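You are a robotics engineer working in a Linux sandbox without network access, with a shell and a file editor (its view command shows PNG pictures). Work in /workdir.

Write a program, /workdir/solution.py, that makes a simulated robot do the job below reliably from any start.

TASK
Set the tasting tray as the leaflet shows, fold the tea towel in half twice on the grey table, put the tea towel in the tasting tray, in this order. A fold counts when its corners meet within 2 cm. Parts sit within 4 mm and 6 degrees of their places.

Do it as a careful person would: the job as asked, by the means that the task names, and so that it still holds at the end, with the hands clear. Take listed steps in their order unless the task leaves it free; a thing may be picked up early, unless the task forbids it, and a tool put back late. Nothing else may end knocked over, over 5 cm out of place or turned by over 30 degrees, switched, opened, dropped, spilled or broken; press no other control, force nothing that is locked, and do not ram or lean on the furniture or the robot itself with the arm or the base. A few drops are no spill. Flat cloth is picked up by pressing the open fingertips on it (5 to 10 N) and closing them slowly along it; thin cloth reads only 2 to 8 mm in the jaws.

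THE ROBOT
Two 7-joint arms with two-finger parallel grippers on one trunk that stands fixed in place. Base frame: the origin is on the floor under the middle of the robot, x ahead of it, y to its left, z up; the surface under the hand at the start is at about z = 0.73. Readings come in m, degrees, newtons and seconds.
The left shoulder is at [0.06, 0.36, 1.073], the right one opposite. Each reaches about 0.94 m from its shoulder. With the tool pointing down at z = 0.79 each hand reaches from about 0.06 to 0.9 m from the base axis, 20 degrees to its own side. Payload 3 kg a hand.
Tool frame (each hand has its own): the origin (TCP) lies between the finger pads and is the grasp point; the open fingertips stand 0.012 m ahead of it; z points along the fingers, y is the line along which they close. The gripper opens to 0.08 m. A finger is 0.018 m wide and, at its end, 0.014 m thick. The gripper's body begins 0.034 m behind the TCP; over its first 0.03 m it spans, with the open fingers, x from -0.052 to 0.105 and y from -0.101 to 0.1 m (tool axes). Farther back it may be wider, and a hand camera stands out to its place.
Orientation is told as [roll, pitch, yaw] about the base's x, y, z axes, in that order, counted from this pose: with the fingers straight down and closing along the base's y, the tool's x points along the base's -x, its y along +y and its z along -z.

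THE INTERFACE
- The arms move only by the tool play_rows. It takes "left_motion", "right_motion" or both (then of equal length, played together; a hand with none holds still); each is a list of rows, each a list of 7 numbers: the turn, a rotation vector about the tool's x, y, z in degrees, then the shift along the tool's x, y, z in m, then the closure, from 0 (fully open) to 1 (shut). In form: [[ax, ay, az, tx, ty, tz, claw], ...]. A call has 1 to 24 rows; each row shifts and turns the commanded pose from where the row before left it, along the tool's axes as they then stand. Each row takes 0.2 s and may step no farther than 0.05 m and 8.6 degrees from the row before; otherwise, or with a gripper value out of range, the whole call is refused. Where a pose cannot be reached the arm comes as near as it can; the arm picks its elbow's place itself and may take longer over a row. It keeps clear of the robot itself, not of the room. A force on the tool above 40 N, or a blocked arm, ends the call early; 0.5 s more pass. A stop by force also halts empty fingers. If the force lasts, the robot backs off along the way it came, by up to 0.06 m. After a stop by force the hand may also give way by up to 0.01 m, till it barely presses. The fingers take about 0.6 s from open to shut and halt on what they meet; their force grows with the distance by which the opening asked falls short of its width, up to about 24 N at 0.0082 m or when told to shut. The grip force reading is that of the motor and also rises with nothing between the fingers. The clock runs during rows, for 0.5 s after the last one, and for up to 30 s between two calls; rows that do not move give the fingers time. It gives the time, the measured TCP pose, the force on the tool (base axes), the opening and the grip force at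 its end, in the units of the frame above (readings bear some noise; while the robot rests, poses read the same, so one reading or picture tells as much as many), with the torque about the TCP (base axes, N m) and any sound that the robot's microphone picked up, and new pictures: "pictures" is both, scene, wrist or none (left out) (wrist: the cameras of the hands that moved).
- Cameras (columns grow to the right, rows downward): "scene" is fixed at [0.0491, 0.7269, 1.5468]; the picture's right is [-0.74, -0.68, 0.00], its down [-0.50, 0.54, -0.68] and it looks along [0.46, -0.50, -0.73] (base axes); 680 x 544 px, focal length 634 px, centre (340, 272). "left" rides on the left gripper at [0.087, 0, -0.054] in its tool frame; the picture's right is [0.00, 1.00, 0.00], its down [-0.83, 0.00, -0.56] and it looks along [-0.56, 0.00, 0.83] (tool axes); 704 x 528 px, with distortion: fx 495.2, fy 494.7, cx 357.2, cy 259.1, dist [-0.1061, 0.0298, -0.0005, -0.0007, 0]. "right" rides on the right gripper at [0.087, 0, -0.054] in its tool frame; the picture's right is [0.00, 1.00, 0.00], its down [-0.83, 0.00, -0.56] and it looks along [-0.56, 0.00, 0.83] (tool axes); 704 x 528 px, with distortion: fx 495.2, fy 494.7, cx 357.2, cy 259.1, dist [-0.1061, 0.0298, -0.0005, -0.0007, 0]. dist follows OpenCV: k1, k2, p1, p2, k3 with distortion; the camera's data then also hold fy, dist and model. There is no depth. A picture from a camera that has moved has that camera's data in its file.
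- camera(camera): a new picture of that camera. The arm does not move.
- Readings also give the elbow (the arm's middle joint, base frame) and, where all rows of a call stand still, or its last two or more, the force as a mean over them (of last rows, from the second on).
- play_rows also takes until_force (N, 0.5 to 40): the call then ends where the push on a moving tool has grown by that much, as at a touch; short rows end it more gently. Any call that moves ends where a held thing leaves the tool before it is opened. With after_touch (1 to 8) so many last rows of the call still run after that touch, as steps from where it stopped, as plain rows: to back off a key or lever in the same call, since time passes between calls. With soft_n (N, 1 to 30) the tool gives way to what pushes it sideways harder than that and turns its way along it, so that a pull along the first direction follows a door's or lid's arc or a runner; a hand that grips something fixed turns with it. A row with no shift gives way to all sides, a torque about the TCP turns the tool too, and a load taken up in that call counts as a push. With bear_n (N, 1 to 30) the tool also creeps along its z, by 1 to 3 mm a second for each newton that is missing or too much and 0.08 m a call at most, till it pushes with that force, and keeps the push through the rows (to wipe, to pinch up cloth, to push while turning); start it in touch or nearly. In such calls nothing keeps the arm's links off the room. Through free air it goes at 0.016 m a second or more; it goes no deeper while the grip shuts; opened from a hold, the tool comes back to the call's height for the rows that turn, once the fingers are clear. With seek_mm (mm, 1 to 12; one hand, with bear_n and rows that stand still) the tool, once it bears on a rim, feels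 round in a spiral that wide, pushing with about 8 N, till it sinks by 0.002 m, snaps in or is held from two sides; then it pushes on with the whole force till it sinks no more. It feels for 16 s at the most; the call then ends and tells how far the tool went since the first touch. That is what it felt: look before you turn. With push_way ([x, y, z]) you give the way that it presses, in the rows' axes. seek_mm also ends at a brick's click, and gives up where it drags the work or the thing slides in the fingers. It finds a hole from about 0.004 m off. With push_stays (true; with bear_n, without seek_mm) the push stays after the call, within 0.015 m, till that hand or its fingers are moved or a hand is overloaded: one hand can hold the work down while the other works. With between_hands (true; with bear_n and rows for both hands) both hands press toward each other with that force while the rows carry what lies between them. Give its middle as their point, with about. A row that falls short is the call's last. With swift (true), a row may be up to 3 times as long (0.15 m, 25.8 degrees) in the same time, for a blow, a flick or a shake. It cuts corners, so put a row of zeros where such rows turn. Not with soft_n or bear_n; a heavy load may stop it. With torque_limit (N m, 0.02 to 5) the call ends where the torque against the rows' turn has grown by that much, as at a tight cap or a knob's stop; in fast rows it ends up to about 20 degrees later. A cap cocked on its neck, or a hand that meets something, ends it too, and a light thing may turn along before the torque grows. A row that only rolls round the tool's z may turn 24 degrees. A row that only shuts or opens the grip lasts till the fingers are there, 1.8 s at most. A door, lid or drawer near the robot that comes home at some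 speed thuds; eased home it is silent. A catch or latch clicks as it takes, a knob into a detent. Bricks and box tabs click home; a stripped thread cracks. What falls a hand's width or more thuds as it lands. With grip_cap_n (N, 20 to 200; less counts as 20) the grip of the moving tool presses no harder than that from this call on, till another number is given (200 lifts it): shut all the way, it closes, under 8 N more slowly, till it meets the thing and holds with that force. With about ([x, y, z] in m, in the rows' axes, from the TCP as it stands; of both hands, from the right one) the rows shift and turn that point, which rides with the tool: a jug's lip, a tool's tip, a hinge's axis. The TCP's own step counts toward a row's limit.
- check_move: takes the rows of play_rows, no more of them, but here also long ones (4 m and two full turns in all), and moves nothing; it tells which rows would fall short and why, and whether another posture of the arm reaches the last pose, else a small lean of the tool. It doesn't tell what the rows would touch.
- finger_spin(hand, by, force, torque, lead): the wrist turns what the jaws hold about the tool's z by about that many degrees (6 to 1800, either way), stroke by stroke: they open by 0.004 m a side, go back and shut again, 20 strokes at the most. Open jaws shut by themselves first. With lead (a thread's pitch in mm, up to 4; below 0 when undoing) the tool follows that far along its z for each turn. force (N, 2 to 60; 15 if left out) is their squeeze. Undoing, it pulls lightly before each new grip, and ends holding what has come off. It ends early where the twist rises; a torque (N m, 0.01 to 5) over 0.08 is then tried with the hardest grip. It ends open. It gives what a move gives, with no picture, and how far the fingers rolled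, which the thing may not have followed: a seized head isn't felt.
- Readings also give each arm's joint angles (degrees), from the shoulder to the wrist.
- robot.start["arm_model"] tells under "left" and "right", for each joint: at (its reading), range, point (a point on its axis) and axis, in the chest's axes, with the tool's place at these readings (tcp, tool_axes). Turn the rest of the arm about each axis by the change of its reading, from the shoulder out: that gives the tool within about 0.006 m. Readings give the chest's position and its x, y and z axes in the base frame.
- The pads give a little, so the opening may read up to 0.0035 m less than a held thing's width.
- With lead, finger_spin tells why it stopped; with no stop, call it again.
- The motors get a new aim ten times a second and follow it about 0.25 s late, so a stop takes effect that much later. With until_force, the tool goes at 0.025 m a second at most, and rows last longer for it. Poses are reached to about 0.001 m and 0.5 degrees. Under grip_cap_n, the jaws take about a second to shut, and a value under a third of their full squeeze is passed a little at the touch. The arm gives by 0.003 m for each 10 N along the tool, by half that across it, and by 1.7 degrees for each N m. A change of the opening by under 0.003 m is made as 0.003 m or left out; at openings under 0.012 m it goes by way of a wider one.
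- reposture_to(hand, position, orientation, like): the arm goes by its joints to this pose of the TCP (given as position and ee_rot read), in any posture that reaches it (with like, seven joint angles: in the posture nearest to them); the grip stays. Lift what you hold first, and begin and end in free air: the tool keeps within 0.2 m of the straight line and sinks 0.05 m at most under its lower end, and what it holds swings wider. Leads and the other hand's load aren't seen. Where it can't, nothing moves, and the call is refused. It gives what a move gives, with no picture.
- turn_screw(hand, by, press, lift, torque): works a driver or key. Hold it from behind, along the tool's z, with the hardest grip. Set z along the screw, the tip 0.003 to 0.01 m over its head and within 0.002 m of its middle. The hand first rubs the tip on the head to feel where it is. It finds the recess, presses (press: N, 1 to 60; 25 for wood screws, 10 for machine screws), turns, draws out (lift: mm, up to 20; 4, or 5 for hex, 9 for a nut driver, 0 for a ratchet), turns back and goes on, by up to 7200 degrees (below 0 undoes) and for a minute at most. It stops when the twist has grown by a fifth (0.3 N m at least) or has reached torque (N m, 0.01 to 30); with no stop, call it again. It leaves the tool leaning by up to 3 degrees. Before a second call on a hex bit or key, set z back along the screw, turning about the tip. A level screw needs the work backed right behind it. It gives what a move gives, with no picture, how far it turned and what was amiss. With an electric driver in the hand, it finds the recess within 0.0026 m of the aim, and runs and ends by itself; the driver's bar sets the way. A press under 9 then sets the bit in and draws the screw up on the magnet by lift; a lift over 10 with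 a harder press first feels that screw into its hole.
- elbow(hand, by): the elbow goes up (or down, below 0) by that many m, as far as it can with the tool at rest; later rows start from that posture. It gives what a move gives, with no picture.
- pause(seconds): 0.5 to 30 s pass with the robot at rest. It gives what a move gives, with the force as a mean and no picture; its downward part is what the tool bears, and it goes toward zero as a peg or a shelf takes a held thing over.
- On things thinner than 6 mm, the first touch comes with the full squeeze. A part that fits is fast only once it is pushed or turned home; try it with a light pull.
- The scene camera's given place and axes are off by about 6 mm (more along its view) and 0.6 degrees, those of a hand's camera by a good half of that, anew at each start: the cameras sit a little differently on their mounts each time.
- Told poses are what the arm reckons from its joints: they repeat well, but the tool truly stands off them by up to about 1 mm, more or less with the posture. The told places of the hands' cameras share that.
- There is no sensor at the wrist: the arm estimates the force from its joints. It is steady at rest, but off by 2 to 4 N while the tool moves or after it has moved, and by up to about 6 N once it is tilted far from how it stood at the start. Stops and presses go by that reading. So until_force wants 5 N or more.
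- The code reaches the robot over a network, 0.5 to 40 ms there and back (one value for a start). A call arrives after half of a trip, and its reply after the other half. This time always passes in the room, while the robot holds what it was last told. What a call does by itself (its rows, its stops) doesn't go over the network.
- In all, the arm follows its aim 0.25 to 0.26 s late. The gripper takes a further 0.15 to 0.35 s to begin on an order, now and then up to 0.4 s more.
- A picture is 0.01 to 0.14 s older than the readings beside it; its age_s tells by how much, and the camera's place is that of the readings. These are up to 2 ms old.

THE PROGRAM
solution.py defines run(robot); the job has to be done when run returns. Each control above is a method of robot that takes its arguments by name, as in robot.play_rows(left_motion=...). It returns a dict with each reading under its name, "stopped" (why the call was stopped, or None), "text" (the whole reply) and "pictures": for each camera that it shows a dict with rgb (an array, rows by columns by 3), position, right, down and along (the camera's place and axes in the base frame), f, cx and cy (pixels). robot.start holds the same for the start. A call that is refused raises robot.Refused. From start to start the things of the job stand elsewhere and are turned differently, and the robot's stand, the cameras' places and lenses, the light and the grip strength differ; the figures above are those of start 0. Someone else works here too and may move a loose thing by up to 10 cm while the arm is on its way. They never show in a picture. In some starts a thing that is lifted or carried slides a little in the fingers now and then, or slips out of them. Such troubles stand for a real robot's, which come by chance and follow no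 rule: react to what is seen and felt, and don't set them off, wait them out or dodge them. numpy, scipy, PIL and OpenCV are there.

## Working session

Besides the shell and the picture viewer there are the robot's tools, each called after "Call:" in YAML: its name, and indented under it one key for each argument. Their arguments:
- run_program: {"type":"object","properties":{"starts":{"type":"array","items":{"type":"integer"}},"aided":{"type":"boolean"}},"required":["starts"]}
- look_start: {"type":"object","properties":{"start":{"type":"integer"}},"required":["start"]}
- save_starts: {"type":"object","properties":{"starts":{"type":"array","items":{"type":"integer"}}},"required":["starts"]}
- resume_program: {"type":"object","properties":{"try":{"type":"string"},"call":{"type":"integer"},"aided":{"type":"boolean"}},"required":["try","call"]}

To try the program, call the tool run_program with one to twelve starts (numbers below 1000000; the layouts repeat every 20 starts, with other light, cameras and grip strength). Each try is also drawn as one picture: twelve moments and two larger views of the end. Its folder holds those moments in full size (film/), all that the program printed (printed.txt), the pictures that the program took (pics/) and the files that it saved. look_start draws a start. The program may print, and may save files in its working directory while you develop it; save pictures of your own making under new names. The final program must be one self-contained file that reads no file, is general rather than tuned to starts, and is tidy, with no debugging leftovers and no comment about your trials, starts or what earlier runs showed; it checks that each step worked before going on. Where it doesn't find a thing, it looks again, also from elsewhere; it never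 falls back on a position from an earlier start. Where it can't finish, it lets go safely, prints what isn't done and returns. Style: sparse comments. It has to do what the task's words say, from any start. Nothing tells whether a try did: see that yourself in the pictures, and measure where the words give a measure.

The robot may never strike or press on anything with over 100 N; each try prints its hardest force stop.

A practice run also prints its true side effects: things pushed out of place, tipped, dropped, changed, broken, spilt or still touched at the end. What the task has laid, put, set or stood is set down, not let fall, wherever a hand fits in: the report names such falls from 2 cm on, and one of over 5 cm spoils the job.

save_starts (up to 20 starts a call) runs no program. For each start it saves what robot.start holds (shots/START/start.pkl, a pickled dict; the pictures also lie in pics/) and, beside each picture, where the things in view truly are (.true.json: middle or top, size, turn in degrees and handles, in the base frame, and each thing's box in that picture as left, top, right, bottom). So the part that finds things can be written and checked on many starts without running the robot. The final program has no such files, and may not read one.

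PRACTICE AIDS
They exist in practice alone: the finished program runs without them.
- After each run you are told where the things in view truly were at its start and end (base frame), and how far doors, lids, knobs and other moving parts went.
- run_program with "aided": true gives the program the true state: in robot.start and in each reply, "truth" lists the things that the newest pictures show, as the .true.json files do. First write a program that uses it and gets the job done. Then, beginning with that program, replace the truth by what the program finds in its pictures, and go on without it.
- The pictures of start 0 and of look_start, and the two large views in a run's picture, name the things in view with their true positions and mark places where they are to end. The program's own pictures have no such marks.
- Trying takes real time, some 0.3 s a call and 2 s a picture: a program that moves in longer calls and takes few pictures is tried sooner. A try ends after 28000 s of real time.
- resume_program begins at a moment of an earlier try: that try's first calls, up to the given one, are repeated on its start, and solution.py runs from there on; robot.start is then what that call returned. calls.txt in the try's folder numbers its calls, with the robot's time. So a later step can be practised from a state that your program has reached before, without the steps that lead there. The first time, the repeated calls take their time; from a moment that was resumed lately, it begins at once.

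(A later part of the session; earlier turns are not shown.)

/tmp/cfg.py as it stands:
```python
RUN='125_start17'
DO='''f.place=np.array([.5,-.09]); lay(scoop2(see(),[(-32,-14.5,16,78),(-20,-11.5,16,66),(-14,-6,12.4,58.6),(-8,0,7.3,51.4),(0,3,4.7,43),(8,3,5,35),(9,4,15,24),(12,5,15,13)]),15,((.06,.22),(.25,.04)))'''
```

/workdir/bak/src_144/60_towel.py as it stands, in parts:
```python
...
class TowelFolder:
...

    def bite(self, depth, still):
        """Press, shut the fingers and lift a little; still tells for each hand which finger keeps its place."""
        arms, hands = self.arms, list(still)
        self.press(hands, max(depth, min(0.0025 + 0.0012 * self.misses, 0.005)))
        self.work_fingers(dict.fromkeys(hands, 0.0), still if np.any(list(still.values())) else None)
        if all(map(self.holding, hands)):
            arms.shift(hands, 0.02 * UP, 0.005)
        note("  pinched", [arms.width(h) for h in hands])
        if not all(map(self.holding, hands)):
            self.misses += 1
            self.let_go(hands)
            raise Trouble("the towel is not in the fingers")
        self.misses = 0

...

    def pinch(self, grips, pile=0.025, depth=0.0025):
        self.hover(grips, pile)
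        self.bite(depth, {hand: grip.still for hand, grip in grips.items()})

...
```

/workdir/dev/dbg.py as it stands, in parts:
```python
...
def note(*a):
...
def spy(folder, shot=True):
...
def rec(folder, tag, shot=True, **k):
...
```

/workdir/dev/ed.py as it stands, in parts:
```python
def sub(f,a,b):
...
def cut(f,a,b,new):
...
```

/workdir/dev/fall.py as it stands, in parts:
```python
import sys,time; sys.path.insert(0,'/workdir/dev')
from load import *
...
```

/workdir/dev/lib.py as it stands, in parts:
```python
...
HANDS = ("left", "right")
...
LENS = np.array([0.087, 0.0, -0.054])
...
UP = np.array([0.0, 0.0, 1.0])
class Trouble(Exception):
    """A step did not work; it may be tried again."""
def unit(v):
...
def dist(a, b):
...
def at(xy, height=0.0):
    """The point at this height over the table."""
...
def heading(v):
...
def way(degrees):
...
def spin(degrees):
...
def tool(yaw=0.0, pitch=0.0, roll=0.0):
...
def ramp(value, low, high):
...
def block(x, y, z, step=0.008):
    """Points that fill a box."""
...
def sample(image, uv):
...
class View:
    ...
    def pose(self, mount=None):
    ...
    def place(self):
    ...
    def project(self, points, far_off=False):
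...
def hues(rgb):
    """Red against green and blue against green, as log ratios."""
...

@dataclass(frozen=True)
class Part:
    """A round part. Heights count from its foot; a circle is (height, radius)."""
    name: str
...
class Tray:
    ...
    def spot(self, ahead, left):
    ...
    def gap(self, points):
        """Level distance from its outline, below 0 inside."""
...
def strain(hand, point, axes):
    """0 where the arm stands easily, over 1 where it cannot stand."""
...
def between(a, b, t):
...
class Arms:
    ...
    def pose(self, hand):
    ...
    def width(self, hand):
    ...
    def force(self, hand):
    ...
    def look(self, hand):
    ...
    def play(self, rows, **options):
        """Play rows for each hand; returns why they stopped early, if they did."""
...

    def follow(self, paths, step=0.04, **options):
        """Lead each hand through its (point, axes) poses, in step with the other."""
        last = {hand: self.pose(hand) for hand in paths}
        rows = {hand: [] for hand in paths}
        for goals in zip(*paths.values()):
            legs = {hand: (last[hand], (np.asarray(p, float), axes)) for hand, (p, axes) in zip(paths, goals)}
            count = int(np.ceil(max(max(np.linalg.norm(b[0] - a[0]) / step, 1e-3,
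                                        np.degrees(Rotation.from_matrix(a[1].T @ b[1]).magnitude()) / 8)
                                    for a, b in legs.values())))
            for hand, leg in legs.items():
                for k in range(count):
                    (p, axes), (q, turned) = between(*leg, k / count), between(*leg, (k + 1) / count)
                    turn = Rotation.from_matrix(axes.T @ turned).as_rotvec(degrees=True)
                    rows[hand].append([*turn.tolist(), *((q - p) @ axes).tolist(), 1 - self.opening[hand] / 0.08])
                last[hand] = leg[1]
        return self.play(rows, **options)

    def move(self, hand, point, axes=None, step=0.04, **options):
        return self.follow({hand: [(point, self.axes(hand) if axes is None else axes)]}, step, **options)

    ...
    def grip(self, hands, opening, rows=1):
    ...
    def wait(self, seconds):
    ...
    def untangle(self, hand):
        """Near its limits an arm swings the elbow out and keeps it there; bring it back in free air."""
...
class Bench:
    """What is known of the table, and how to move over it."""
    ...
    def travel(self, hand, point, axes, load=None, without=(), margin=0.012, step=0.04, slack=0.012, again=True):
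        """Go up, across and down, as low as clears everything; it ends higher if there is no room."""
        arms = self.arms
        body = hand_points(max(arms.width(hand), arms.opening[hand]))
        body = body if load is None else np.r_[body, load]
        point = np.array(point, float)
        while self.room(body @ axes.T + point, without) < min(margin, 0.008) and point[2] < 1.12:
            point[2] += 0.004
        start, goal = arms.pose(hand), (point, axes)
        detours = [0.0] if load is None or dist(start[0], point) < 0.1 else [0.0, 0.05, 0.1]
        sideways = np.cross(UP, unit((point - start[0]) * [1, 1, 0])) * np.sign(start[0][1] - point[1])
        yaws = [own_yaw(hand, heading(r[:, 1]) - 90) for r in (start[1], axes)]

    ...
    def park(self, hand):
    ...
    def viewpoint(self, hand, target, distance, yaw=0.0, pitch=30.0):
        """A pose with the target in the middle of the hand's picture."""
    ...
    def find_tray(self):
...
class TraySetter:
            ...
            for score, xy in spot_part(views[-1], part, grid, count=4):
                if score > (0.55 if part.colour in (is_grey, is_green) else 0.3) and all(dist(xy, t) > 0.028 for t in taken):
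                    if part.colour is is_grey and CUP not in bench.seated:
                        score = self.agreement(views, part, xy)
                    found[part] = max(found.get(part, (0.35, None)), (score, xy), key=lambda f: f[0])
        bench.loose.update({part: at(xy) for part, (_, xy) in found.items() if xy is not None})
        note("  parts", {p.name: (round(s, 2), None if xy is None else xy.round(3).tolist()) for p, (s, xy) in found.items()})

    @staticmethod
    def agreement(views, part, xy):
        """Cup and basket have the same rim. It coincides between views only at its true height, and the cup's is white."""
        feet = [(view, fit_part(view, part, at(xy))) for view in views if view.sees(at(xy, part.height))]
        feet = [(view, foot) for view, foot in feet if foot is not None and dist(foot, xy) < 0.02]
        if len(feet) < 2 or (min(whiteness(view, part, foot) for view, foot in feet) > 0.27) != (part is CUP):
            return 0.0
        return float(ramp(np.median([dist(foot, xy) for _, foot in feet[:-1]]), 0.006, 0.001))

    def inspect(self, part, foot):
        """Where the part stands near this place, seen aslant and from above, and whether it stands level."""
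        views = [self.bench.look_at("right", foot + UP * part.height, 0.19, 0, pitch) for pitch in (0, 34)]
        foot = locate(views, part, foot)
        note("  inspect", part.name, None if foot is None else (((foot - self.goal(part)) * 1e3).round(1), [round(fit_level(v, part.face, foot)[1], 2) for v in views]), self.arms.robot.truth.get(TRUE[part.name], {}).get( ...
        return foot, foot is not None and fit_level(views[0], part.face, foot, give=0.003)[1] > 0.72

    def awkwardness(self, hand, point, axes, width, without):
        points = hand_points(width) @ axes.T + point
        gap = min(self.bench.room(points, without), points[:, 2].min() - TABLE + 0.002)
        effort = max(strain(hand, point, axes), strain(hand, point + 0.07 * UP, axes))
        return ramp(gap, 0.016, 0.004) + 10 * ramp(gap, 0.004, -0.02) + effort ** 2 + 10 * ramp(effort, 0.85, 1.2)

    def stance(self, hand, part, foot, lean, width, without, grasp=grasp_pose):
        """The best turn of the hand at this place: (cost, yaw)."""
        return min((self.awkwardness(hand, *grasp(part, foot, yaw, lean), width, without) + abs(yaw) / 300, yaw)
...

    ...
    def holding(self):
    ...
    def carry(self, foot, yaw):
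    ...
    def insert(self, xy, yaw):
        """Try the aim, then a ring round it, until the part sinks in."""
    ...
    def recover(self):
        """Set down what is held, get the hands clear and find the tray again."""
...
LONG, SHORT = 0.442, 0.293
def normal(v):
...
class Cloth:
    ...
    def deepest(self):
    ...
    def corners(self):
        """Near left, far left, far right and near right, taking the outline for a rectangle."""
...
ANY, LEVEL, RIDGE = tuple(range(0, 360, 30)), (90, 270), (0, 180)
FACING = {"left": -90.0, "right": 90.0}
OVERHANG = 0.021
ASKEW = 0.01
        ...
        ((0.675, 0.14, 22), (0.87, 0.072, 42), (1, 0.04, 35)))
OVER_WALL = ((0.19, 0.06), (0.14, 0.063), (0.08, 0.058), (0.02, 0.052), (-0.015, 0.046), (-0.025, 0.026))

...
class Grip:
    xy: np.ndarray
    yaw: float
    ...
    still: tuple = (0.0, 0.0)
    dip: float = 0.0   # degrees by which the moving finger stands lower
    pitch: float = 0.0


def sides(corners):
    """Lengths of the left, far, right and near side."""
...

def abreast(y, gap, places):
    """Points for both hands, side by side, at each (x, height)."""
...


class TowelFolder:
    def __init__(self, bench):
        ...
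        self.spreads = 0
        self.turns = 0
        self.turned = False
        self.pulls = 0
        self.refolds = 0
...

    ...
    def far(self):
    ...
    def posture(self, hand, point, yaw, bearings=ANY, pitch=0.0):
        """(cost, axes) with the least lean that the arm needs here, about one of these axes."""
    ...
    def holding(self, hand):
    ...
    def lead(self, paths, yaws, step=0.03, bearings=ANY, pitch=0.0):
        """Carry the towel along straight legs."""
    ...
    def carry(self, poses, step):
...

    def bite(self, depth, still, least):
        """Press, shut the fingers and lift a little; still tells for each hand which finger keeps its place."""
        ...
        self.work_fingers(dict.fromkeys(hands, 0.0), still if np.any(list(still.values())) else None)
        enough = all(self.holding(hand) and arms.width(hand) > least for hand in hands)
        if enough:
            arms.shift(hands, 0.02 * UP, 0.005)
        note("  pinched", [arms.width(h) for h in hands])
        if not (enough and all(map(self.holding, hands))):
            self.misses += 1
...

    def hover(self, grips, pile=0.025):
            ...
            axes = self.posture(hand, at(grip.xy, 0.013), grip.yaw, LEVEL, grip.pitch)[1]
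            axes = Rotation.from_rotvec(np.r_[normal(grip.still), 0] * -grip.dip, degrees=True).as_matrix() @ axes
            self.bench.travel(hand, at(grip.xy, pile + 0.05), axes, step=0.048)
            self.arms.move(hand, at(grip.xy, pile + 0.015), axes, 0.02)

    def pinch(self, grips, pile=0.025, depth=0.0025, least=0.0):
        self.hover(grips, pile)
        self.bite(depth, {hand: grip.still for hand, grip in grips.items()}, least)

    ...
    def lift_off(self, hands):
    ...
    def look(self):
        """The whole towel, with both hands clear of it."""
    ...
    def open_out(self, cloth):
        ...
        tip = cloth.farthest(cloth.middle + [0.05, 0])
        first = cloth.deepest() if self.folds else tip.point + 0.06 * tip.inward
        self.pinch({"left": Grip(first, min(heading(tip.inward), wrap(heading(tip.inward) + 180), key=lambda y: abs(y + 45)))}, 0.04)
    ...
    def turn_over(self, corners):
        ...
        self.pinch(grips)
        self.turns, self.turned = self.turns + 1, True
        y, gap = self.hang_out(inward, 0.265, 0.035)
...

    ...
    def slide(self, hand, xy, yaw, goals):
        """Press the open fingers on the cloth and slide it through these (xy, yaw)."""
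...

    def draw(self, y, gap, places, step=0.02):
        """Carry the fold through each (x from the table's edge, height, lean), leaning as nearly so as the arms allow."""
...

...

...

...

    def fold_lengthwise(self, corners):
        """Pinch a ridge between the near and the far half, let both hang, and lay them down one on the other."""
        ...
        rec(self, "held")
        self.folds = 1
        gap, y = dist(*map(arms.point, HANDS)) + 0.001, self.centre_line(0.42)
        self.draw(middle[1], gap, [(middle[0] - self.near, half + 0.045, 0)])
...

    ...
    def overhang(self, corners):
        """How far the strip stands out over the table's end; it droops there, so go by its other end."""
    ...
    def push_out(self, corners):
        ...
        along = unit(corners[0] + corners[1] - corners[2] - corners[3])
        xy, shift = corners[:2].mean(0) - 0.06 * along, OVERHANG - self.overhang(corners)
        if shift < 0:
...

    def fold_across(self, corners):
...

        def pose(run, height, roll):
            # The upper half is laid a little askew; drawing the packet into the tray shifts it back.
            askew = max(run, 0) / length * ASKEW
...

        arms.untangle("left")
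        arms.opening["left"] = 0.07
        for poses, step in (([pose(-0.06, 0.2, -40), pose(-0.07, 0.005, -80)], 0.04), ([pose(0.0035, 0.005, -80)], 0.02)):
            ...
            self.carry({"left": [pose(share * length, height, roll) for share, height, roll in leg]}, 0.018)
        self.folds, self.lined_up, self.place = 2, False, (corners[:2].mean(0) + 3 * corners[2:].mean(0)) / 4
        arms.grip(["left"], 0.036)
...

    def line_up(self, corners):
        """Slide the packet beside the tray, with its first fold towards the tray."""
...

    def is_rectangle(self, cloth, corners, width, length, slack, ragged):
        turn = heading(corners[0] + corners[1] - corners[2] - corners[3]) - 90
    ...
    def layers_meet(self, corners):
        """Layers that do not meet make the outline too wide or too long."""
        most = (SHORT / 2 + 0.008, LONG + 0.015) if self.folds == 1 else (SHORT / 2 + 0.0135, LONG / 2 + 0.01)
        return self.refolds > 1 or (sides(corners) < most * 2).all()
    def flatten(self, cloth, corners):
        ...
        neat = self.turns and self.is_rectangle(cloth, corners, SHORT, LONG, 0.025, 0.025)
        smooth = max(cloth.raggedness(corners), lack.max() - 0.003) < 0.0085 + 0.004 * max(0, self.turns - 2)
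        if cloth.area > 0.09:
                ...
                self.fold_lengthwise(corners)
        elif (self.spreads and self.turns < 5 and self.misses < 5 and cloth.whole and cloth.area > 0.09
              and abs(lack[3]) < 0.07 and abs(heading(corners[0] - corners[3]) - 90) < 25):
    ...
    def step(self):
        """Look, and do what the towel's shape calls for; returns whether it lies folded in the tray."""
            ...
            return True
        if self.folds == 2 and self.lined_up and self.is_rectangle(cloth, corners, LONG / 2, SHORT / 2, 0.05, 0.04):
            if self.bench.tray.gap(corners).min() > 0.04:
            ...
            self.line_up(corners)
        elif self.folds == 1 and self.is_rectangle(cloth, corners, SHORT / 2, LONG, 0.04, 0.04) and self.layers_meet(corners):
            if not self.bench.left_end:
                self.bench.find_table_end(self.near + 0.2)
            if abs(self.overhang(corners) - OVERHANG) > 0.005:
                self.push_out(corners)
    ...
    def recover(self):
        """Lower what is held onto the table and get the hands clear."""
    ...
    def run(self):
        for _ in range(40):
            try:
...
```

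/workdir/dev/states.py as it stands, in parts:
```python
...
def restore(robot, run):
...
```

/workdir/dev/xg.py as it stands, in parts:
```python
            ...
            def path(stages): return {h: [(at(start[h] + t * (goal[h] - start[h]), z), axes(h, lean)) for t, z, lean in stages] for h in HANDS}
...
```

View /workdir/view/a.png

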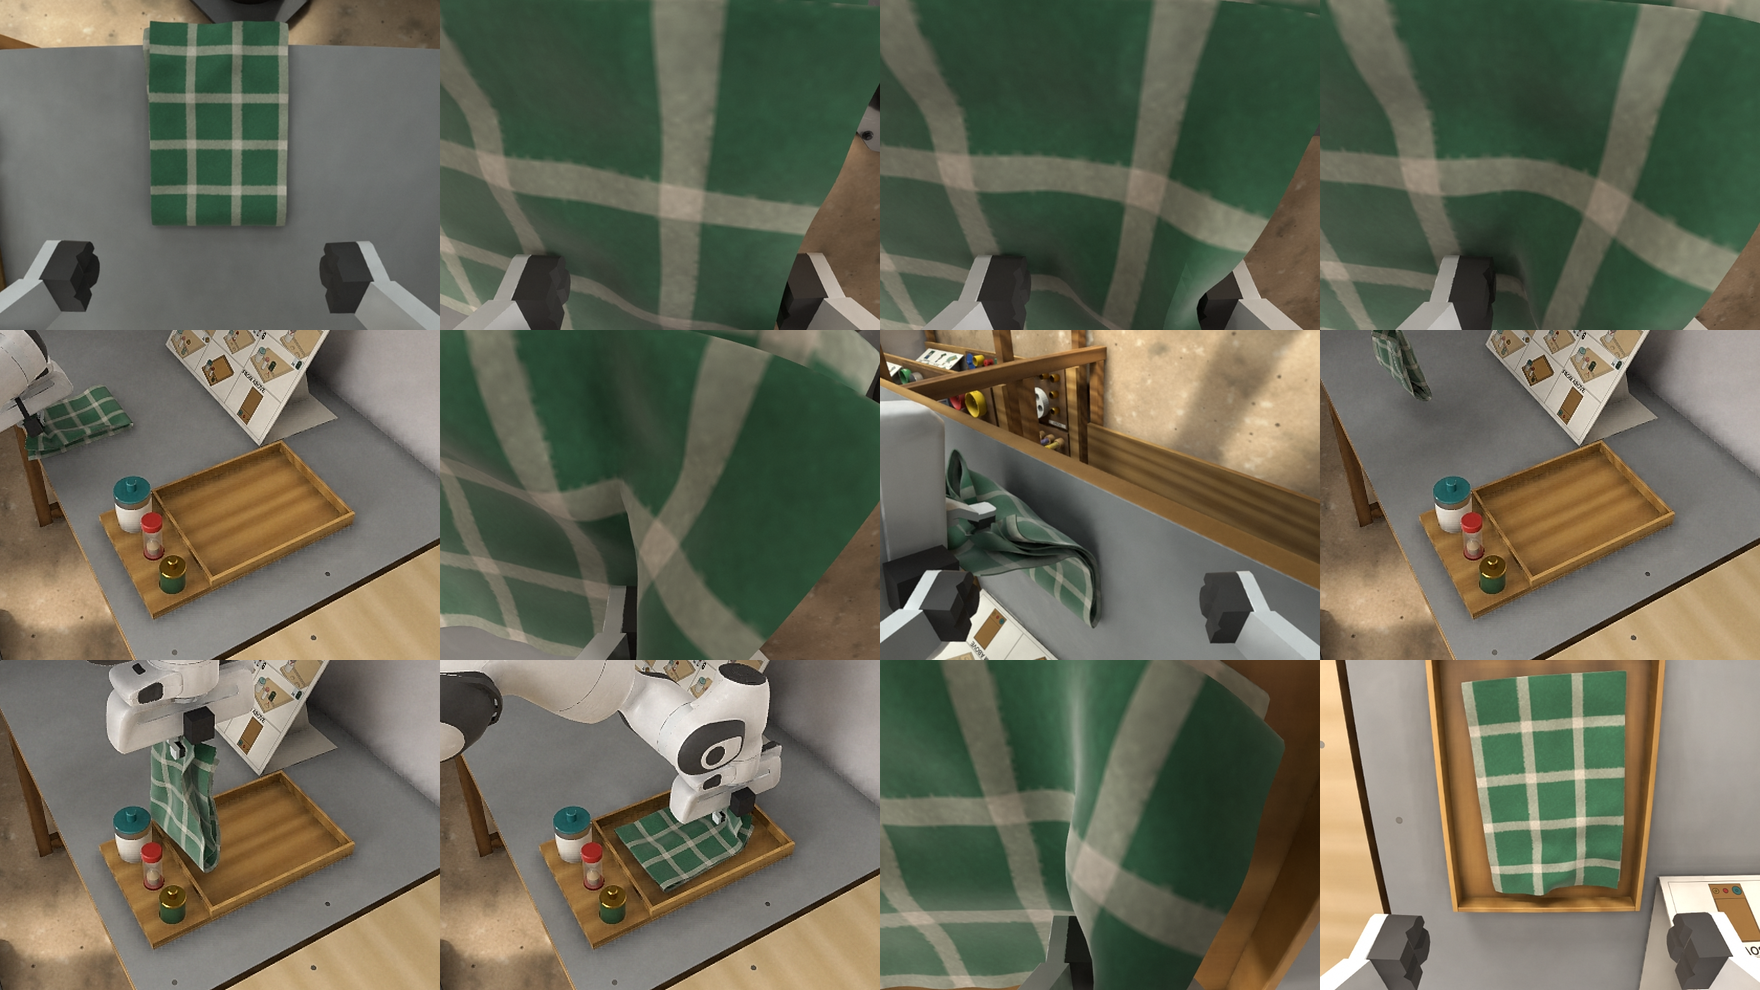

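```bash
cd /workdir && cat dev/ed.py && grep -n "def gap" -A6 src/20_parts.py && grep -nE "^(DECK|FLOOR|WALL)|DECK, " src/20_parts.py | head -3; cat > /tmp/e.py <<'EOF'
import sys; sys.path.insert(0,'/workdir/dev')
from ed import *
cut(W,'OVERHANG = 0.021','FLIP = ','''OVERHANG = 0.022
# The second fold's way as (share of the run, height, roll).
''')
cut(W,'OVER_WALL = ','\n\n@dataclass','''# The way of the finger that scoops up the packet's end, as (x from the table's edge, height).
SCOOP = ((-0.014, -0.0063), (-0.007, 0.0), (0.001, 0.003), (0.008, 0.003))
''')
sub(W,'''    dip: float = 0.0   # degrees by which the moving finger stands lower
''','')
sub(W,'''            axes = Rotation.from_rotvec(np.r_[normal(grip.still), 0] * -grip.dip, degrees=True).as_matrix() @ axes
''','')
sub(W,'def bite(self, depth, still, least):','def bite(self, depth, still):')
sub(W,'enough = all(self.holding(hand) and arms.width(hand) > least for hand in hands)\n        if enough:','if all(map(self.holding, hands)):')
sub(W,'if not (enough and all(map(self.holding, hands))):','if not all(map(self.holding, hands)):')
sub(W,'def pinch(self, grips, pile=0.025, depth=0.0025, least=0.0):','def pinch(self, grips, pile=0.025, depth=0.0025):')
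sub(W,'for hand, grip in grips.items()}, least)','for hand, grip in grips.items()})')
cut(W,"            # The upper half is laid a little askew","\n        arms.untangle(\"left\")",'''            return at(start - run * along, height), spin(heading(along) - 90) @ tool(0, 0, roll)
''')
cut(W,'    def line_up(self, corners):','    def is_rectangle','''    def turn_packet(self, corners):
        """Slide the packet round until its open short end stands out a little over the table's near edge."""
        self.bench.park("left")
        self.bench.find_tray()
        middle, facing = corners.mean(0), heading(corners[1] + corners[2] - corners[0] - corners[3]) + 90
        self.place = np.array([self.near - OVERHANG + sides(corners)[1::2].mean() / 2 - 0.002, self.right + 0.27])
        self.lined_up = True
        turning = np.array([self.near + 0.145, (middle[1] + self.place[1]) / 2])
        self.slide("right", middle, facing, [(turning, 45), ((turning[0] - 0.02, self.place[1]), 0), (self.place, 0)])

    def misfit(self, corners):
        """The shift and the turn by which the packet's end is off its place at the table's edge."""
        end = corners[::3].mean(0)
        return end - [self.near - OVERHANG - 0.002, self.right + 0.27], heading(corners[0] - corners[3]) - 90

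    def line_up(self, corners):
        self.bench.park("left")
        middle, (shift, turn) = corners.mean(0), self.misfit(corners)
        self.place = middle - [shift[0], middle[1] - self.right - 0.27]
        self.pulls += 1
        self.slide("right", middle, turn, [(self.place, 0)])

    def scoop(self, y):
        """Rest one finger on the packet and bring the other up under its overhanging end; returns how deep it is held."""
        arms = self.arms
        # Where the table stands close to the robot, the hand has no room to lean far.
        lean = np.interp(self.near, (0.27, 0.315, 0.36), (16, 27, 40))
        slope, back = np.tan(np.radians(lean)), -way(lean)
        inner = np.array([max(0.005, 0.0195 / slope - 0.024), 0.006])
        outer = [inner + back * min(0.079, (x - inner[0]) / back[0]) for x in (-0.041, -0.021)] + list(np.array(SCOOP))
        last = np.array([0.3 * inner[0] - 0.003, 0.004])
        steps = [(inner, pad) for pad in outer if dist(inner, pad) > 0.02] + [(last - 0.014 * back, last)]
        for k, (upper, lower) in enumerate(steps):
            axes = leant(-heading(upper - lower), 90)
            x, height = (upper + lower) / 2
            point = at((self.near + x, y), height) - 0.012 * axes[:, 2]
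            arms.opening["right"] = dist(upper, lower)
            if k == 0:
                self.bench.travel("right", point + 0.06 * UP, axes, step=0.048)
                arms.move("right", point + 0.012 * UP, axes, 0.02)
            if arms.move("right", point, axes, 0.004) or np.linalg.norm(arms.point("right") - point) > 0.006:
                raise Trouble("the hand did not get under the packet")
            note("   scoop", (lower * 1e3).round(), round(arms.width("right") * 1e3), arms.force("right"), ((arms.point("right") - point) * 1e3).round(1))
        arms.grip(["right"], 0.0)
        arms.wait(0.5)
        return inner[0]

    def left_behind(self, xy):
        """Whether cloth still lies at this spot of the table's edge."""
        view = self.arms.look("left")
        points = at(xy) + block((-0.01, 0.008), (-0.025, 0.025), (0, 0), 0.002)
        share = (hues(sample(view.rgb, view.project(points)))[0] < -0.3).mean()
        rec(self, "behind", xy=xy, share=share)
        note("  behind", round(share, 2), self.arms.width("right"), spy(self, False))
        return share > 0.25

    def put_in_tray(self, corners):
        """Lift the packet by all its layers, turn it round so that the same face stays up, and trail it into the tray."""
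        arms, tray = self.arms, self.bench.tray
        share = min(0.42 + 0.08 * self.misses, 0.6)
        y, watched = corners[0, 1] + share * (corners[3, 1] - corners[0, 1]), (self.near, corners[0, 1] - 0.035)
        arms.opening["left"] = 0.08
        distance = np.interp(self.near, (0.22, 0.37), (0.62, 0.38))
        self.bench.travel("left", *self.bench.viewpoint("left", at(watched), distance, -90, -15), slack=0.07)
        self.misses += 1
        depth = self.scoop(y)
        point, axes = arms.pose("right")
        self.carry({"right": [(point + [0.035, 0, 0.075], axes)]}, 0.012)
        if self.left_behind(watched) and CHECK:
            self.carry({"right": [(point + [0.004, 0, 0.008], axes)]}, 0.008)
            arms.grip(["right"], 0.035)
            arms.shift(["right"], np.array([-0.04, 0, 0.005]), 0.008)
            return self.lift_off(["right"])
        self.misses, self.lined_up = 0, False
        self.carry({"right": [(at((self.near + 0.065, y), 0.16), axes), (at((self.near + 0.11, y), 0.26), tool(90))]}, 0.018)
        left = (share - 0.5) * SHORT / 2
        self.lead({"right": [at(tray.spot(0.11, 0.2), 0.27)]}, {"right": 0.0}, 0.02, LEVEL)
        self.lead({"right": [at(tray.spot(0.1, 0.05), 0.27), at(tray.spot(0.07, left), 0.26)]}, {"right": tray.yaw - 90}, 0.02, LEVEL)
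        arms.wait(0.5)
        rec(self, "over")
        self.place = tray.spot(0.185, 0)
        ends = at(tray.spot(0.07, left), 0.21), at(tray.spot(0.255 - 0.35 * depth, left), 0.04)
        self.carry({"right": [(p, self.leaning({"right": p}, {"right": tray.yaw - 90}, 0)["right"]) for p in ends]}, 0.012)
        rec(self, "down")
        arms.grip(["right"], 0.03)
        arms.shift(["right"], np.r_[0.025 * way(tray.yaw), 0.004], 0.006)
        arms.shift(["right"], 0.07 * UP, 0.02)

''')
cut(W,'    def draw(self, y, gap','    def fold_lengthwise','''    @staticmethod
    def leaning(points, yaws, wish):
        """Axes for each hand at its point, all leaning forward alike, as nearly by this much as the arms allow."""
        def cost(lean):
            return abs(lean - wish) / 100 + 20 * ramp(max(strain(h, p, leant(lean, yaws[h])) for h, p in points.items()), 0.7, 3)

        lean = min(range(-20, 60), key=cost)
        return {hand: leant(lean, yaws[hand]) for hand in points}

    def draw(self, y, gap, places, step=0.02):
        """Carry the fold through each (x from the table's edge, height, lean)."""
        poses = {hand: [] for hand in HANDS}
        for x, height, lean in places:
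            points = {hand: path[0] for hand, path in abreast(y, gap, [(self.near + x, height)]).items()}
            for hand, axes in self.leaning(points, FACING, lean).items():
                poses[hand].append((points[hand], axes))
        self.carry(poses, step)

''')
sub(W,'def abreast(','''def leant(lean, yaw):
    """The tool's axes with the wrist so many degrees farther from the robot than the fingers."""
    return Rotation.from_euler("y", lean, degrees=True).as_matrix() @ tool(yaw)


def abreast(''')
sub(W,'(SHORT / 2 + 0.0135, LONG / 2 + 0.01)','(SHORT / 2 + 0.02, LONG / 2 + 0.016)')
cut(W,'        if self.folds == 2 and self.lined_up and self.is_rect','        elif self.folds == 1 and','''        if self.lined_up and self.misses < 4 and self.is_rectangle(cloth, corners, LONG / 2, SHORT / 2, 0.05, 0.04):
            shift, turn = self.misfit(corners)
            if (abs(shift[0]) > 0.004 or abs(shift[1]) > 0.04 or abs(turn) > 3.5) and self.pulls < 5:
                self.line_up(corners)
            else:
                self.put_in_tray(corners)
        elif (self.folds == 2 and self.is_rectangle(cloth, corners, SHORT / 2, LONG / 2, 0.05, 0.04)
              and self.layers_meet(corners) and self.bench.tray.gap(corners).min() > 0.03):
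            self.turn_packet(corners)
''')
sub(W,'        self.lined_up = True\n        turning','        self.lined_up, self.pulls, self.misses = True, 0, 0\n        turning')
sub(W,'self.folds, self.lined_up, self.place = 2, False, (','self.folds, self.place = 2, (')
sub(W,'''        arms = self.arms
        if self.posture("left", at(cloth.deepest(), 0.013), -90, LEVEL)[0] > 4:
''','''        arms, deepest, self.lined_up = self.arms, cloth.deepest(), False
        if self.bench.tray.gap(deepest[None])[0] < 0.01 or self.posture("left", at(deepest, 0.013), -90, LEVEL)[0] > 4:
''')
sub(W,'first = cloth.deepest() if self.folds','first = deepest if self.folds')
sub(W,'< 0.0085 + 0.004 * max(0, self.turns - 2)','< 0.009 + 0.001 * max(0, self.all_turns - 3)')
sub(W,'self.spreads and self.turns < 5','self.spreads and self.turns < 4')
sub(W,'        self.turns = 0\n','        self.turns = 0\n        self.all_turns = 0\n')
sub(W,'self.turns, self.turned = self.turns + 1, True','self.turns, self.all_turns, self.turned = self.turns + 1, self.all_turns + 1, True')
sub(W,'range(40)','range(60)')
EOF
python3 /tmp/e.py && cat > dev/xb.py <<'EOF'
def run(robot):
    b = restore(robot, RUN)
    f = TowelFolder(b); A = b.arms
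    f.place, f.folds, f.lined_up = b.tray.spot(0.17, 0.24), 2, True
    def go(n):
        for _ in range(n):
            try:
                if f.step(): return note("DONE")
            except Trouble as t:
                note("TROUBLE", t); f.recover()
    exec(DO, globals(), locals())
EOF
sed -i 's/printf "RUN=/printf "CHECK=True; BUDGET=1e5; CHOICES={}\\nRUN=/' xb && ./xb 'go(4)' && cat > /tmp/s.py <<'EOF'
import sys; sys.path.insert(0,'/workdir/dev')
from lib import *
L={0:(.415,-.16),1:(.315,-.31),4:(.315,-.21),9:(.265,-.21),11:(.215,-.21),13:(.365,-.36),3:(.365,-.21),16:(.465,-.26),17:(.415,-.36)}
class B: room=lambda s,p:1
for k,(near,right) in L.items():
    ys=right+.27+.075; t=at((near,ys-.035)); d=np.interp(near,(.22,.37),(.62,.38))
    p,ax=Bench.viewpoint(B(),'left',t,d,-90,-15)
    cam=p+ax@LENS
    lean=np.interp(near,(.27,.315,.36),(16,27,40))
    row=np.array([near+.093,right-.105])
    print(k,'view',p.round(2),'dir',unit(cam-t).round(2),'strain %.2f'%strain('left',p,ax),'scoop %.2f'%strain('right',at((near,ys-.06)),leant(-lean,90)),
      'lay',[round(strain('right',at(row+q,h),tool(y)),2) for q,h,y in (((.11,.2),.27,0),((.1,.05),.27,-90),((.07,0),.26,-90),((.28,0),.04,-90))])
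EOF
python3 /tmp/s.py
```

```text
def sub(f,a,b):
    s=open(f).read(); assert s.count(a)>=1,(f,a); open(f,'w').write(s.replace(a,b,1))
def cut(f,a,b,new):
    s=open(f).read(); i=s.index(a); j=len(s) if b is None else s.index(b,i); open(f,'w').write(s[:i]+new+s[j:])
H='/workdir/src/00_head.py'; V='/workdir/src/10_view.py'; T='/workdir/src/40_tray.py'; A='/workdir/src/30_arms.py'; P='/workdir/src/20_parts.py'
C='/workdir/src/50_cloth.py'; W='/workdir/src/60_towel.py'
74:    def gap(self, points):
75-        """Level distance from its outline, below 0 inside."""
76-        q = np.abs(self.local(points) - [0.137, 0]) - [0.185, 0.105]
77-        return np.linalg.norm(np.maximum(q, 0), axis=-1) + np.minimum(q.max(-1), 0)
78-
79-
80-def part_score(view, part, grid, foot=0.0):
3:DECK, FLOOR, WALL = 0.016, 0.006, 0.028
174:            foot, share = fit_level(view, [(DECK, radius)], at(guess.pocket(k)))
0 view [0.41 0.34 0.95] dir [-0.    0.75  0.66] strain 0.14 scoop 0.00 lay [0.0, np.float64(0.71), np.float64(0.55), np.float64(0.44)]
1 view [0.31 0.18 1.06] dir [-0.    0.56  0.83] strain 0.00 scoop 0.00 lay [0.0, np.float64(0.16), 0.0, 0.0]
4 view [0.32 0.25 1.08] dir [0.   0.48 0.87] strain 0.00 scoop 0.00 lay [0.0, np.float64(0.61), np.float64(0.4), np.float64(0.32)]
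9 view [0.26 0.32 1.13] dir [-0.    0.56  0.83] strain 0.00 scoop 0.00 lay [0.0, np.float64(0.66), np.float64(0.43), np.float64(0.34)]
11 view [0.21 0.47 1.11] dir [-0.    0.75  0.66] strain 0.06 scoop 0.00 lay [0.0, np.float64(0.72), np.float64(0.47), np.float64(0.35)]
13 view [0.36 0.12 0.97] dir [-0.    0.69  0.72] strain 0.00 scoop 0.00 lay [0.0, 0.0, 0.0, 0.0]
3 view [0.36 0.23 1.  ] dir [-0.    0.56  0.83] strain 0.17 scoop 0.00 lay [0.0, np.float64(0.56), np.float64(0.37), np.float64(0.31)]
16 view [0.46 0.24 0.95] dir [-0.    0.75  0.66] strain 0.00 scoop 0.00 lay [0.0, np.float64(0.33), np.float64(0.16), np.float64(0.81)]
17 view [0.41 0.14 0.95] dir [-0.    0.75  0.66] strain 0.00 scoop 0.00 lay [0.0, 0.0, 0.0, np.float64(0.21)]
```

Call:
resume_program:
  try: "132_start17"
  call: 406
  aided: true

```text
start 17: the program ran to its end; ended at 701 s after 55 calls; force stops 0; side effects: none; picture: runs/167_start17/film.png
truly, at the start (base frame, m): tasting cup middle [0.728, -0.27, 0.763], turned 113.0 degrees; infuser basket middle [0.469, -0.266, 0.757], turned -10.0 degrees; cup lid middle [0.725, -0.087, 0.743], turned -25.0 degrees; sand timer middle [0.573, -0.185, 0.772], turned -70.0 degrees; leaf caddy middle [0.747, -0.176, 0.753], turned 86.0 degrees; caddy lid middle [0.641, -0.157, 0.742], turned 106.0 degrees; tea towel middle [0.658, 0.12, 0.751], its own corners [[0.522, 0.078, 0.731], [0.619, 0.044, 0.731], [0.758, 0.236, 0.731], [0.691, 0.115, 0.773]], 19% lying open; grey table top [0.73, -0.135, 0.73], turned -90.0 degrees; tasting tray top [0.693, -0.465, 0.736], turned -90.0 degrees; tasting tray middle [0.645, -0.465, 0.744], turned -90.0 degrees
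truly, at the end (base frame, m): tasting cup middle [0.508, -0.399, 0.769], turned 113.0 degrees; infuser basket middle [0.508, -0.398, 0.787], turned -10.0 degrees; cup lid middle [0.508, -0.398, 0.821], turned 6.0 degrees; sand timer middle [0.508, -0.472, 0.778], turned -150.0 degrees; leaf caddy middle [0.509, -0.537, 0.759], turned 37.0 degrees; caddy lid middle [0.51, -0.537, 0.787], turned 174.0 degrees; tea towel middle [0.49, -0.088, 0.732], its own corners [[0.395, -0.007, 0.722], [0.396, -0.01, 0.72], [0.399, -0.018, 0.708], [0.405, -0.013, 0.707]], 24% lying open; grey table top [0.73, -0.135, 0.73], turned -90.0 degrees; tasting tray top [0.693, -0.465, 0.736], turned -90.0 degrees; tasting tray leaflet middle [0.897, -0.125, 0.863], turned -91.0 degrees; tasting tray middle [0.645, -0.465, 0.744], turned -90.0 degrees
```

```bash
cd /workdir && cut -c6-220 runs/167_*/log.txt
```

```text
 604 #4 LOOK 2 s0t0 area 0.0352 True [232. 158. 228. 151.] [275. 279.] rag 10 T[[575,-151,8],[578,-154,6],[573,-159,4],[575,-154,1]] o0.26 S9/8
 615 #9    press [(16.1, 4)]
 619 #10    slid [ 1.6 -1.6  4.8]
 627 #14 LOOK 2 s0t0 area 0.0337 True [224. 155. 223. 151.] [270. 272.] rag 7 T[[395,-17,7],[398,-21,4],[394,-25,-3],[397,-21,-7]] o0.27 S15/8
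 637 #18    scoop [-41. -33.] 60 [ 0.3 -0.6  0.3] [ 0.7 -1.2  0.6]
 638 #19    scoop [-21. -16.] 34 [-0.2 -1.3 -0.5] [-0.2  0.1  0.5]
 640 #20    scoop [-14.  -6.] 22 [-0.2 -1.   0. ] [-0.4  0.  -0.4]
 642 #21 TROUBLE the hand did not get under the packet
 655 #29 LOOK 2 s0t0 area 0.0333 True [222. 155. 219. 148.] [268. 267.] rag 5 T[[394,-14,2],[396,-18,1],[393,-25,-9],[396,-21,-11]] o0.27 S16/11
 667 #33    scoop [-41. -33.] 60 [-1.4 -1.3  0.3] [-0.2  0.6  0.3]
 668 #34    scoop [-21. -16.] 34 [-2.3 -1.4 -1. ] [-0.3 -0.4  0.3]
 670 #35    scoop [-14.  -6.] 21 [-0.2 -0.5 -1.8] [ 0.1 -0.1 -0.2]
 671 #36    scoop [-2.  4.] 14 [-1.1 -0.9 -1.4] [0.8 0.3 0.1]
 675 #41   behind 0.51 0.0047 T[[417,-27,82],[420,-32,74],[423,-46,68],[392,-22,-14]] o0.24 S99/39
 689 #48 LOOK 2 s0t0 area 0.0312 True [217. 154. 201. 148.] [263. 253.] rag 8 T[[393,-15,-8],[394,-18,-10],[399,-25,-23],[404,-20,-24]] o0.25 S20/12
 699 #53    press [(16.5, 2)]
 700 #54    slid [0.3 0.7 3.5]
```

```bash
cd /workdir && sed -n '16,24p;31,47p' runs/167_*/trace.txt | cut -c1-230; sed -n '7,16p' runs/164_*/trace.txt | cut -c1-200;  grep camera runs/167_*/trace.txt | cut -c1-50
```

```text
#16 634.6 play_rows R[13 [-151.8  339.2  248.1] c0.25] p[ 0.3907 -0.0796  0.7854] r[-39.9   0.3  90.3] f[ 0.5 -1.9 -0.9] w0.0598 g0 {} 
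#17 635.7 play_rows R[3 [-0.7 30.  36.8] c0.25] p[ 0.3908 -0.0784  0.7374] r[-40.2  -0.3  90. ] f[-0.4 -1.3  0.1] w0.0598 g0 {} 
#18 636.9 play_rows R[3 [0.7 7.  9.1] c0.25] p[ 0.392  -0.0802  0.7265] r[-39.9   0.2  90. ] f[ 0.3 -0.6  0.3] w0.0598 g0 {} 
#19 638.2 play_rows R[4 [ -1.1 -12.1  -0. ] c0.58] p[ 0.4011 -0.0789  0.7348] r[-39.9   0.2  90. ] f[-0.2 -1.3 -0.5] w0.0338 g0 {} 
#20 639.9 play_rows R[2 [ 0.1 -7.  -1. ] c0.72] p[ 0.4056 -0.079   0.7395] r[-33.2  -0.2  90.1] f[-0.2 -1.   0. ] w0.0223 g0 {} 
#21 641.7 play_rows R[3 [  0.  -10.9  -2.3] c0.82] p[ 0.413  -0.0792  0.7483] r[-39.9  -0.1  90. ] f[ 0.4 -0.8 -0.2] w0.0238 g0 {} stopped in row 3 (right hand): the held thing left the tool; the commanded pose is now the measured
#22 643.2 play_rows L[4 [102.6   0.1 -79.9] c0.00] p[0.4161 0.2573 0.9989] r[  0.2 -15.4 -89.9] f[-0.6  1.1 -0.8] w0.0796 g0 {} 
#23 644.3 play_rows R[1 [0. 0. 0.] c0.44] p[ 0.413  -0.0791  0.7483] r[-39.9  -0.1  90. ] f[ 0.4 -1.3 -0.2] w0.0446 g0 {} 
#24 646.2 play_rows R[5 [ -0.1 -27.9 -62.7] c0.44] p[ 0.4127 -0.079   0.8188] r[ 0.2 -0.2 90. ] f[ 0.2 -0.7 -0.7] w0.0446 g0 {} 
#31 663.6 play_rows R[13 [-146.7  333.5  249.3] c0.25] p[ 0.3901 -0.0897  0.7854] r[-40.1   0.1  90.1] f[-1.1 -0.1 -1.3] w0.0598 g0 {} 
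#32 665.5 play_rows R[3 [-1.3 29.7 37.1] c0.25] p[ 0.3915 -0.0878  0.7383] r[-40.1   0.2  90.1] f[-1.3 -1.3 -0.7] w0.0598 g0 {} 
#33 666.9 play_rows R[4 [0.6 8.2 9.4] c0.25] p[ 0.3911 -0.0878  0.7262] r[-39.7  -0.1  90.1] f[-1.4 -1.3  0.3] w0.0598 g0 {} 
#34 668.2 play_rows R[4 [  0.6 -13.    0.3] c0.58] p[ 0.401  -0.0888  0.7346] r[-40.2  -0.2  90. ] f[-2.3 -1.4 -1. ] w0.0338 g0 {} 
#35 669.6 play_rows R[2 [-0.4 -7.2 -1.1] c0.72] p[ 0.4061 -0.0885  0.7397] r[-33.    0.3  89.5] f[-0.2 -0.5 -1.8] w0.0212 g0 {} 
#36 671.3 play_rows R[3 [ -0.1 -10.4  -2.4] c0.82] p[ 0.4139 -0.0881  0.7478] r[-39.8  -0.3  90.1] f[-1.1 -0.9 -1.4] w0.0144 g0 {} 
#37 672.4 play_rows R[1 [0. 0. 0.] c1.00] p[ 0.4139 -0.0881  0.7486] r[-40.   -0.3  90.1] f[-0.3 -1.3  0.8] w0.0047 g37 {} 
#38 673.5 pause {'seconds': 0.5} 
#39 675.4 play_rows R[7 [ -0.3 -75.  -35. ] c1.00] p[ 0.4486 -0.0886  0.8227] r[-39.8  -0.3  90. ] f[-0.5 -1.1 -1.4] w0.0047 g38 {} 
#40 675.4 camera {'camera': 'left'} 
#41 675.4 camera {'camera': 'scene'} 
#42 678.0 play_rows R[10 [-0.2 66.1 31. ] c1.00] p[ 0.4174 -0.0888  0.7559] r[-40.   -0.3  90.4] f[ 0.3 -1.1  0.4] w0.0047 g37 {} 
#43 679.1 play_rows R[1 [0. 0. 0.] c0.56] p[ 0.4174 -0.0887  0.756 ] r[-40.   -0.3  90.4] f[ 0.5 -1.2  0.5] w0.0346 g0 {} 
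#44 680.9 play_rows R[6 [ -0.3  27.4 -29.5] c0.56] p[ 0.3777 -0.0887  0.7616] r[-40.   -0.3  90.5] f[ 1.  -0.4 -2. ] w0.0346 g0 {} 
#45 682.6 play_rows R[6 [ -0.2 -27.2 -63. ] c0.56] p[ 0.3782 -0.0877  0.8311] r[ 0.3  0.  90.4] f[-1.5 -0.7 -1.8] w0.0346 g0 {} 
#46 685.7 play_rows R[12 [ 201.1 -224.  -269.2] c0.56] p[ 0.4166 -0.4208  1.0999] r[ 0.  -0.5 -0.3] f[-2.   0.6 -0.8] w0.0346 g0 {} 
#47 688.9 play_rows L[13 [-223.4  -53.3  -31.9] c0.00] p[ 0.5433 -0.0876  0.9807] r[-0.1 24.9  0.2] f[-0.7  2.5 -0.6] w0.0796 g0 {} 
#7 633.6 play_rows R[13 [-152.8  333.9  239.6] c0.25] p[ 0.391  -0.0801  0.7963] r[-40.2   0.1  89.5] f[-0.5 -1.4 -0.5] w0.0598 g0 {} 
#8 634.9 play_rows R[3 [ 0.1 37.4 44.8] c0.25] p[ 0.3918 -0.0805  0.7378] r[-39.7  -0.2  90.5] f[ 0.7 -1.1  0.2] w0.0598 g0 {} 
#9 636.0 play_rows R[3 [-0.2  8.   8.8] c0.25] p[ 0.391  -0.0801  0.7265] r[-40.2   0.   90. ] f[-0.2 -1.4  0. ] w0.0598 g0 {} 
#10 636.0 camera {'camera': 'right'} 
#11 638.6 play_rows R[10 [  0.  -19.9   0. ] c0.75] p[ 0.4065 -0.0802  0.739 ] r[-40.2   0.   90. ] f[-0.7 -1.9 -0.8] w0.0191 g0 {} 
#12 638.6 camera {'camera': 'right'} 
#13 639.4 play_rows R[1 [-0.  -8.9 -2.3] c0.75] p[ 0.4111 -0.081   0.7464] r[-40.2   0.   90. ] f[-0.1 -0.6 -1.8] w0.0191 g0 {} 
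#14 640.7 play_rows R[1 [0. 0. 0.] c1.00] p[ 0.412  -0.0808  0.7463] r[-40.    0.1  89.9] f[-0.4 -1.2 -0.6] w0.0122 g37 {} 
#15 640.7 camera {'camera': 'scene'} 
#16 640.7 camera {'camera': 'right'} 
#1 0.0 camera {'camera': 'left'} 
#2 0.0 camera {'camera': 'right'} 
#4 603.7 camera {'camera': 'left'} 
#14 627.0 camera {'camera': 'left'} 
#25 646.2 camera {'camera': 'right'} 
#29 655.4 camera {'camera': 'left'} 
#40 675.4 camera {'camera': 'left'} 
#41 675.4 camera {'camera': 'scene'} 
#48 688.9 camera {'camera': 'left'} 
```

```bash
cd /workdir && cat > /tmp/e.py <<'EOF'
import sys; sys.path.insert(0,'/workdir/dev')
from ed import *
cut(A,'    def follow(self, paths','    def move(self','''    def follow(self, paths, step=0.04, **options):
        """Lead each hand through its (point, axes) or (point, axes, opening) poses, in step with the other."""
        last = {hand: self.pose(hand) for hand in paths}
        rows = {hand: [] for hand in paths}
        for goals in zip(*paths.values()):
            legs = {hand: (last[hand], (np.asarray(goal[0], float), *goal[1:])) for hand, goal in zip(paths, goals)}
            count = int(np.ceil(max(max(np.linalg.norm(b[0] - a[0]) / step, 1e-3,
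                                        np.degrees(Rotation.from_matrix(a[1].T @ b[1]).magnitude()) / 8)
                                    for a, b in legs.values())))
            for hand, leg in legs.items():
                openings = np.linspace(self.opening[hand], (*leg[1], self.opening[hand])[2], count + 1)
                for k in range(count):
                    (p, axes), (q, turned) = between(*leg, k / count), between(*leg, (k + 1) / count)
                    turn = Rotation.from_matrix(axes.T @ turned).as_rotvec(degrees=True)
                    rows[hand].append([*turn.tolist(), *((q - p) @ axes).tolist(), float(1 - openings[k + 1] / 0.08)])
                last[hand], self.opening[hand] = leg[1], float(openings[-1])
        return self.play(rows, **options)

''')
sub(W,'OVERHANG = 0.022\n','STRIP_OVERHANG, PACKET_OVERHANG = 0.021, 0.018\n')
sub(W,'shift = corners[:2].mean(0) - 0.06 * along, OVERHANG','shift = corners[:2].mean(0) - 0.06 * along, STRIP_OVERHANG')
sub(W,'self.overhang(corners) - OVERHANG)','self.overhang(corners) - STRIP_OVERHANG)')
cut(W,'# The way of the finger that','\n\n@dataclass','')
cut(W,'        self.place = np.array([self.near - OVERHANG + sides','        self.lined_up, self.pulls','''        self.length = sides(corners)[1::2].mean()
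        self.place = np.array([self.near - PACKET_OVERHANG + self.length / 2, self.right + 0.27])
''')
cut(W,'    def misfit(','    def left_behind','''    def misfit(self, corners):
        """The shift and the turn by which the packet is off its place at the table's edge, where its end may droop."""
        x, y = corners[::3].mean(0)
        x = min(x, corners[1:3, 0].mean() - self.length + 0.009)
        return np.array([x - self.near + PACKET_OVERHANG, y - self.right - 0.27]), heading(corners[0] - corners[3]) - 90

    def line_up(self, corners):
        self.bench.park("left")
        middle, (shift, turn) = corners.mean(0), self.misfit(corners)
        self.place, self.pulls = middle - shift - [0, 0.11 * np.radians(turn)] * -1, self.pulls + 1
        self.slide("right", middle, turn, [(self.place, 0)])

    def scoop(self, y):
        """Rest one finger on the packet and bring the other up under its overhanging end; returns how deep it is held."""
        arms = self.arms
        # Where the table stands close to the robot, the hand has no room to lean far.
        lean, depth = (np.interp(self.near, (0.27, 0.315, 0.36), v) for v in ((16, 27, 40), (0.048, 0.03, 0.018)))
        resting, back = np.array([depth, 0.006]), -way(lean)

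        def pose(lower, upper=resting):
            """From the fingertips' places, as (x from the table's edge, height)."""
            axes, (x, height) = leant(-heading(upper - lower), 90), (upper + lower) / 2
            return at((self.near + x, y), height) - 0.012 * axes[:, 2], axes, dist(upper, lower)

        first, *path = [pose(resting + back * min(0.079, (x - depth) / back[0])) for x in (-0.036, -0.014)]
        last = np.array([0.3 * depth - 0.003, 0.0035])
        path += [pose(np.array(tip)) for tip in ((-0.009, -0.006), (-0.004, 0.0015), last)]
        point, axes, arms.opening["right"] = first
        self.bench.travel("right", point + 0.06 * UP, axes, step=0.048)
        arms.move("right", point + 0.012 * UP, axes, 0.02)
        if arms.move("right", point, axes, 0.004):
            raise Trouble("the hand did not get under the packet")
        for goal in [p for p in path if p[2] > 0.02] + [pose(last, last + 0.018 * way(15))]:
            stopped = arms.follow({"right": [goal]}, 0.002)
            note("   scoop", round(goal[2] * 1e3), round(arms.width("right") * 1e3), arms.force("right"), ((arms.point("right") - goal[0]) * 1e3).round(1), stopped)
            if FILM: arms.look("right")
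        arms.grip(["right"], 0.0)
        arms.wait(0.5)
        return depth

''')
sub(W,'middle - shift - [0, 0.11 * np.radians(turn)] * -1','middle - shift - [0, self.length / 2 * np.radians(turn)]')
sub(W,'abs(shift[0]) > 0.004 or','abs(shift[0]) > 0.0035 or')
cut(W,'            self.carry({"right": [(point + [0.004','            return self.lift_off','''            self.carry({"right": [(point + [0.004, 0, 0.01], axes)]}, 0.008)
            arms.grip(["right"], 0.035)
            arms.shift(["right"], np.array([-0.025, 0, 0.005]), 0.008)
''')
sub(W,'self.folds = 1\n','self.folds, self.length = 1, LONG\n')
EOF
python3 /tmp/e.py && sed -i 's/CHECK=True;/CHECK=True; FILM=True;/' xb && sed -i 's/    f.place, f.folds, f.lined_up = b.tray.spot(0.17, 0.24), 2, True/    f.place, f.folds, f.lined_up, f.length = b.tray.spot(0.17, 0.24), 2, True, .23/' dev/xb.py && ./xb 'go(4)'
```

```text
(no output)
```

Call:
resume_program:
  try: "132_start17"
  call: 406
  aided: true

```text
start 17: the program ran to its end; ended at 677 s after 47 calls; force stops 0; side effects: none; picture: runs/168_start17/film.png
truly, at the start (base frame, m): tasting cup middle [0.728, -0.27, 0.763], turned 113.0 degrees; infuser basket middle [0.469, -0.266, 0.757], turned -10.0 degrees; cup lid middle [0.725, -0.087, 0.743], turned -25.0 degrees; sand timer middle [0.573, -0.185, 0.772], turned -70.0 degrees; leaf caddy middle [0.747, -0.176, 0.753], turned 86.0 degrees; caddy lid middle [0.641, -0.157, 0.742], turned 106.0 degrees; tea towel middle [0.658, 0.12, 0.751], its own corners [[0.522, 0.078, 0.731], [0.619, 0.044, 0.731], [0.758, 0.236, 0.731], [0.691, 0.115, 0.773]], 19% lying open; grey table top [0.73, -0.135, 0.73], turned -90.0 degrees; tasting tray top [0.693,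 -0.465, 0.736], turned -90.0 degrees; tasting tray middle [0.645, -0.465, 0.744], turned -90.0 degrees
truly, at the end (base frame, m): tasting cup middle [0.508, -0.399, 0.769], turned 113.0 degrees; infuser basket middle [0.508, -0.398, 0.787], turned -10.0 degrees; cup lid middle [0.508, -0.398, 0.821], turned 6.0 degrees; sand timer middle [0.508, -0.472, 0.778], turned -150.0 degrees; leaf caddy middle [0.509, -0.537, 0.759], turned 37.0 degrees; caddy lid middle [0.51, -0.537, 0.787], turned 174.0 degrees; tea towel middle [0.682, -0.471, 0.74], its own corners [[0.788, -0.536, 0.745], [0.786, -0.536, 0.744], [0.796, -0.53, 0.74], [0.793, -0.537, 0.737]], 26% lying open; grey table top [0.73, -0.135, 0.73], turned -90.0 degrees; tasting tray top [0.693, -0.465, 0.736], turned -90.0 degrees; tasting tray middle [0.645, -0.465, 0.744], turned -90.0 degrees
```

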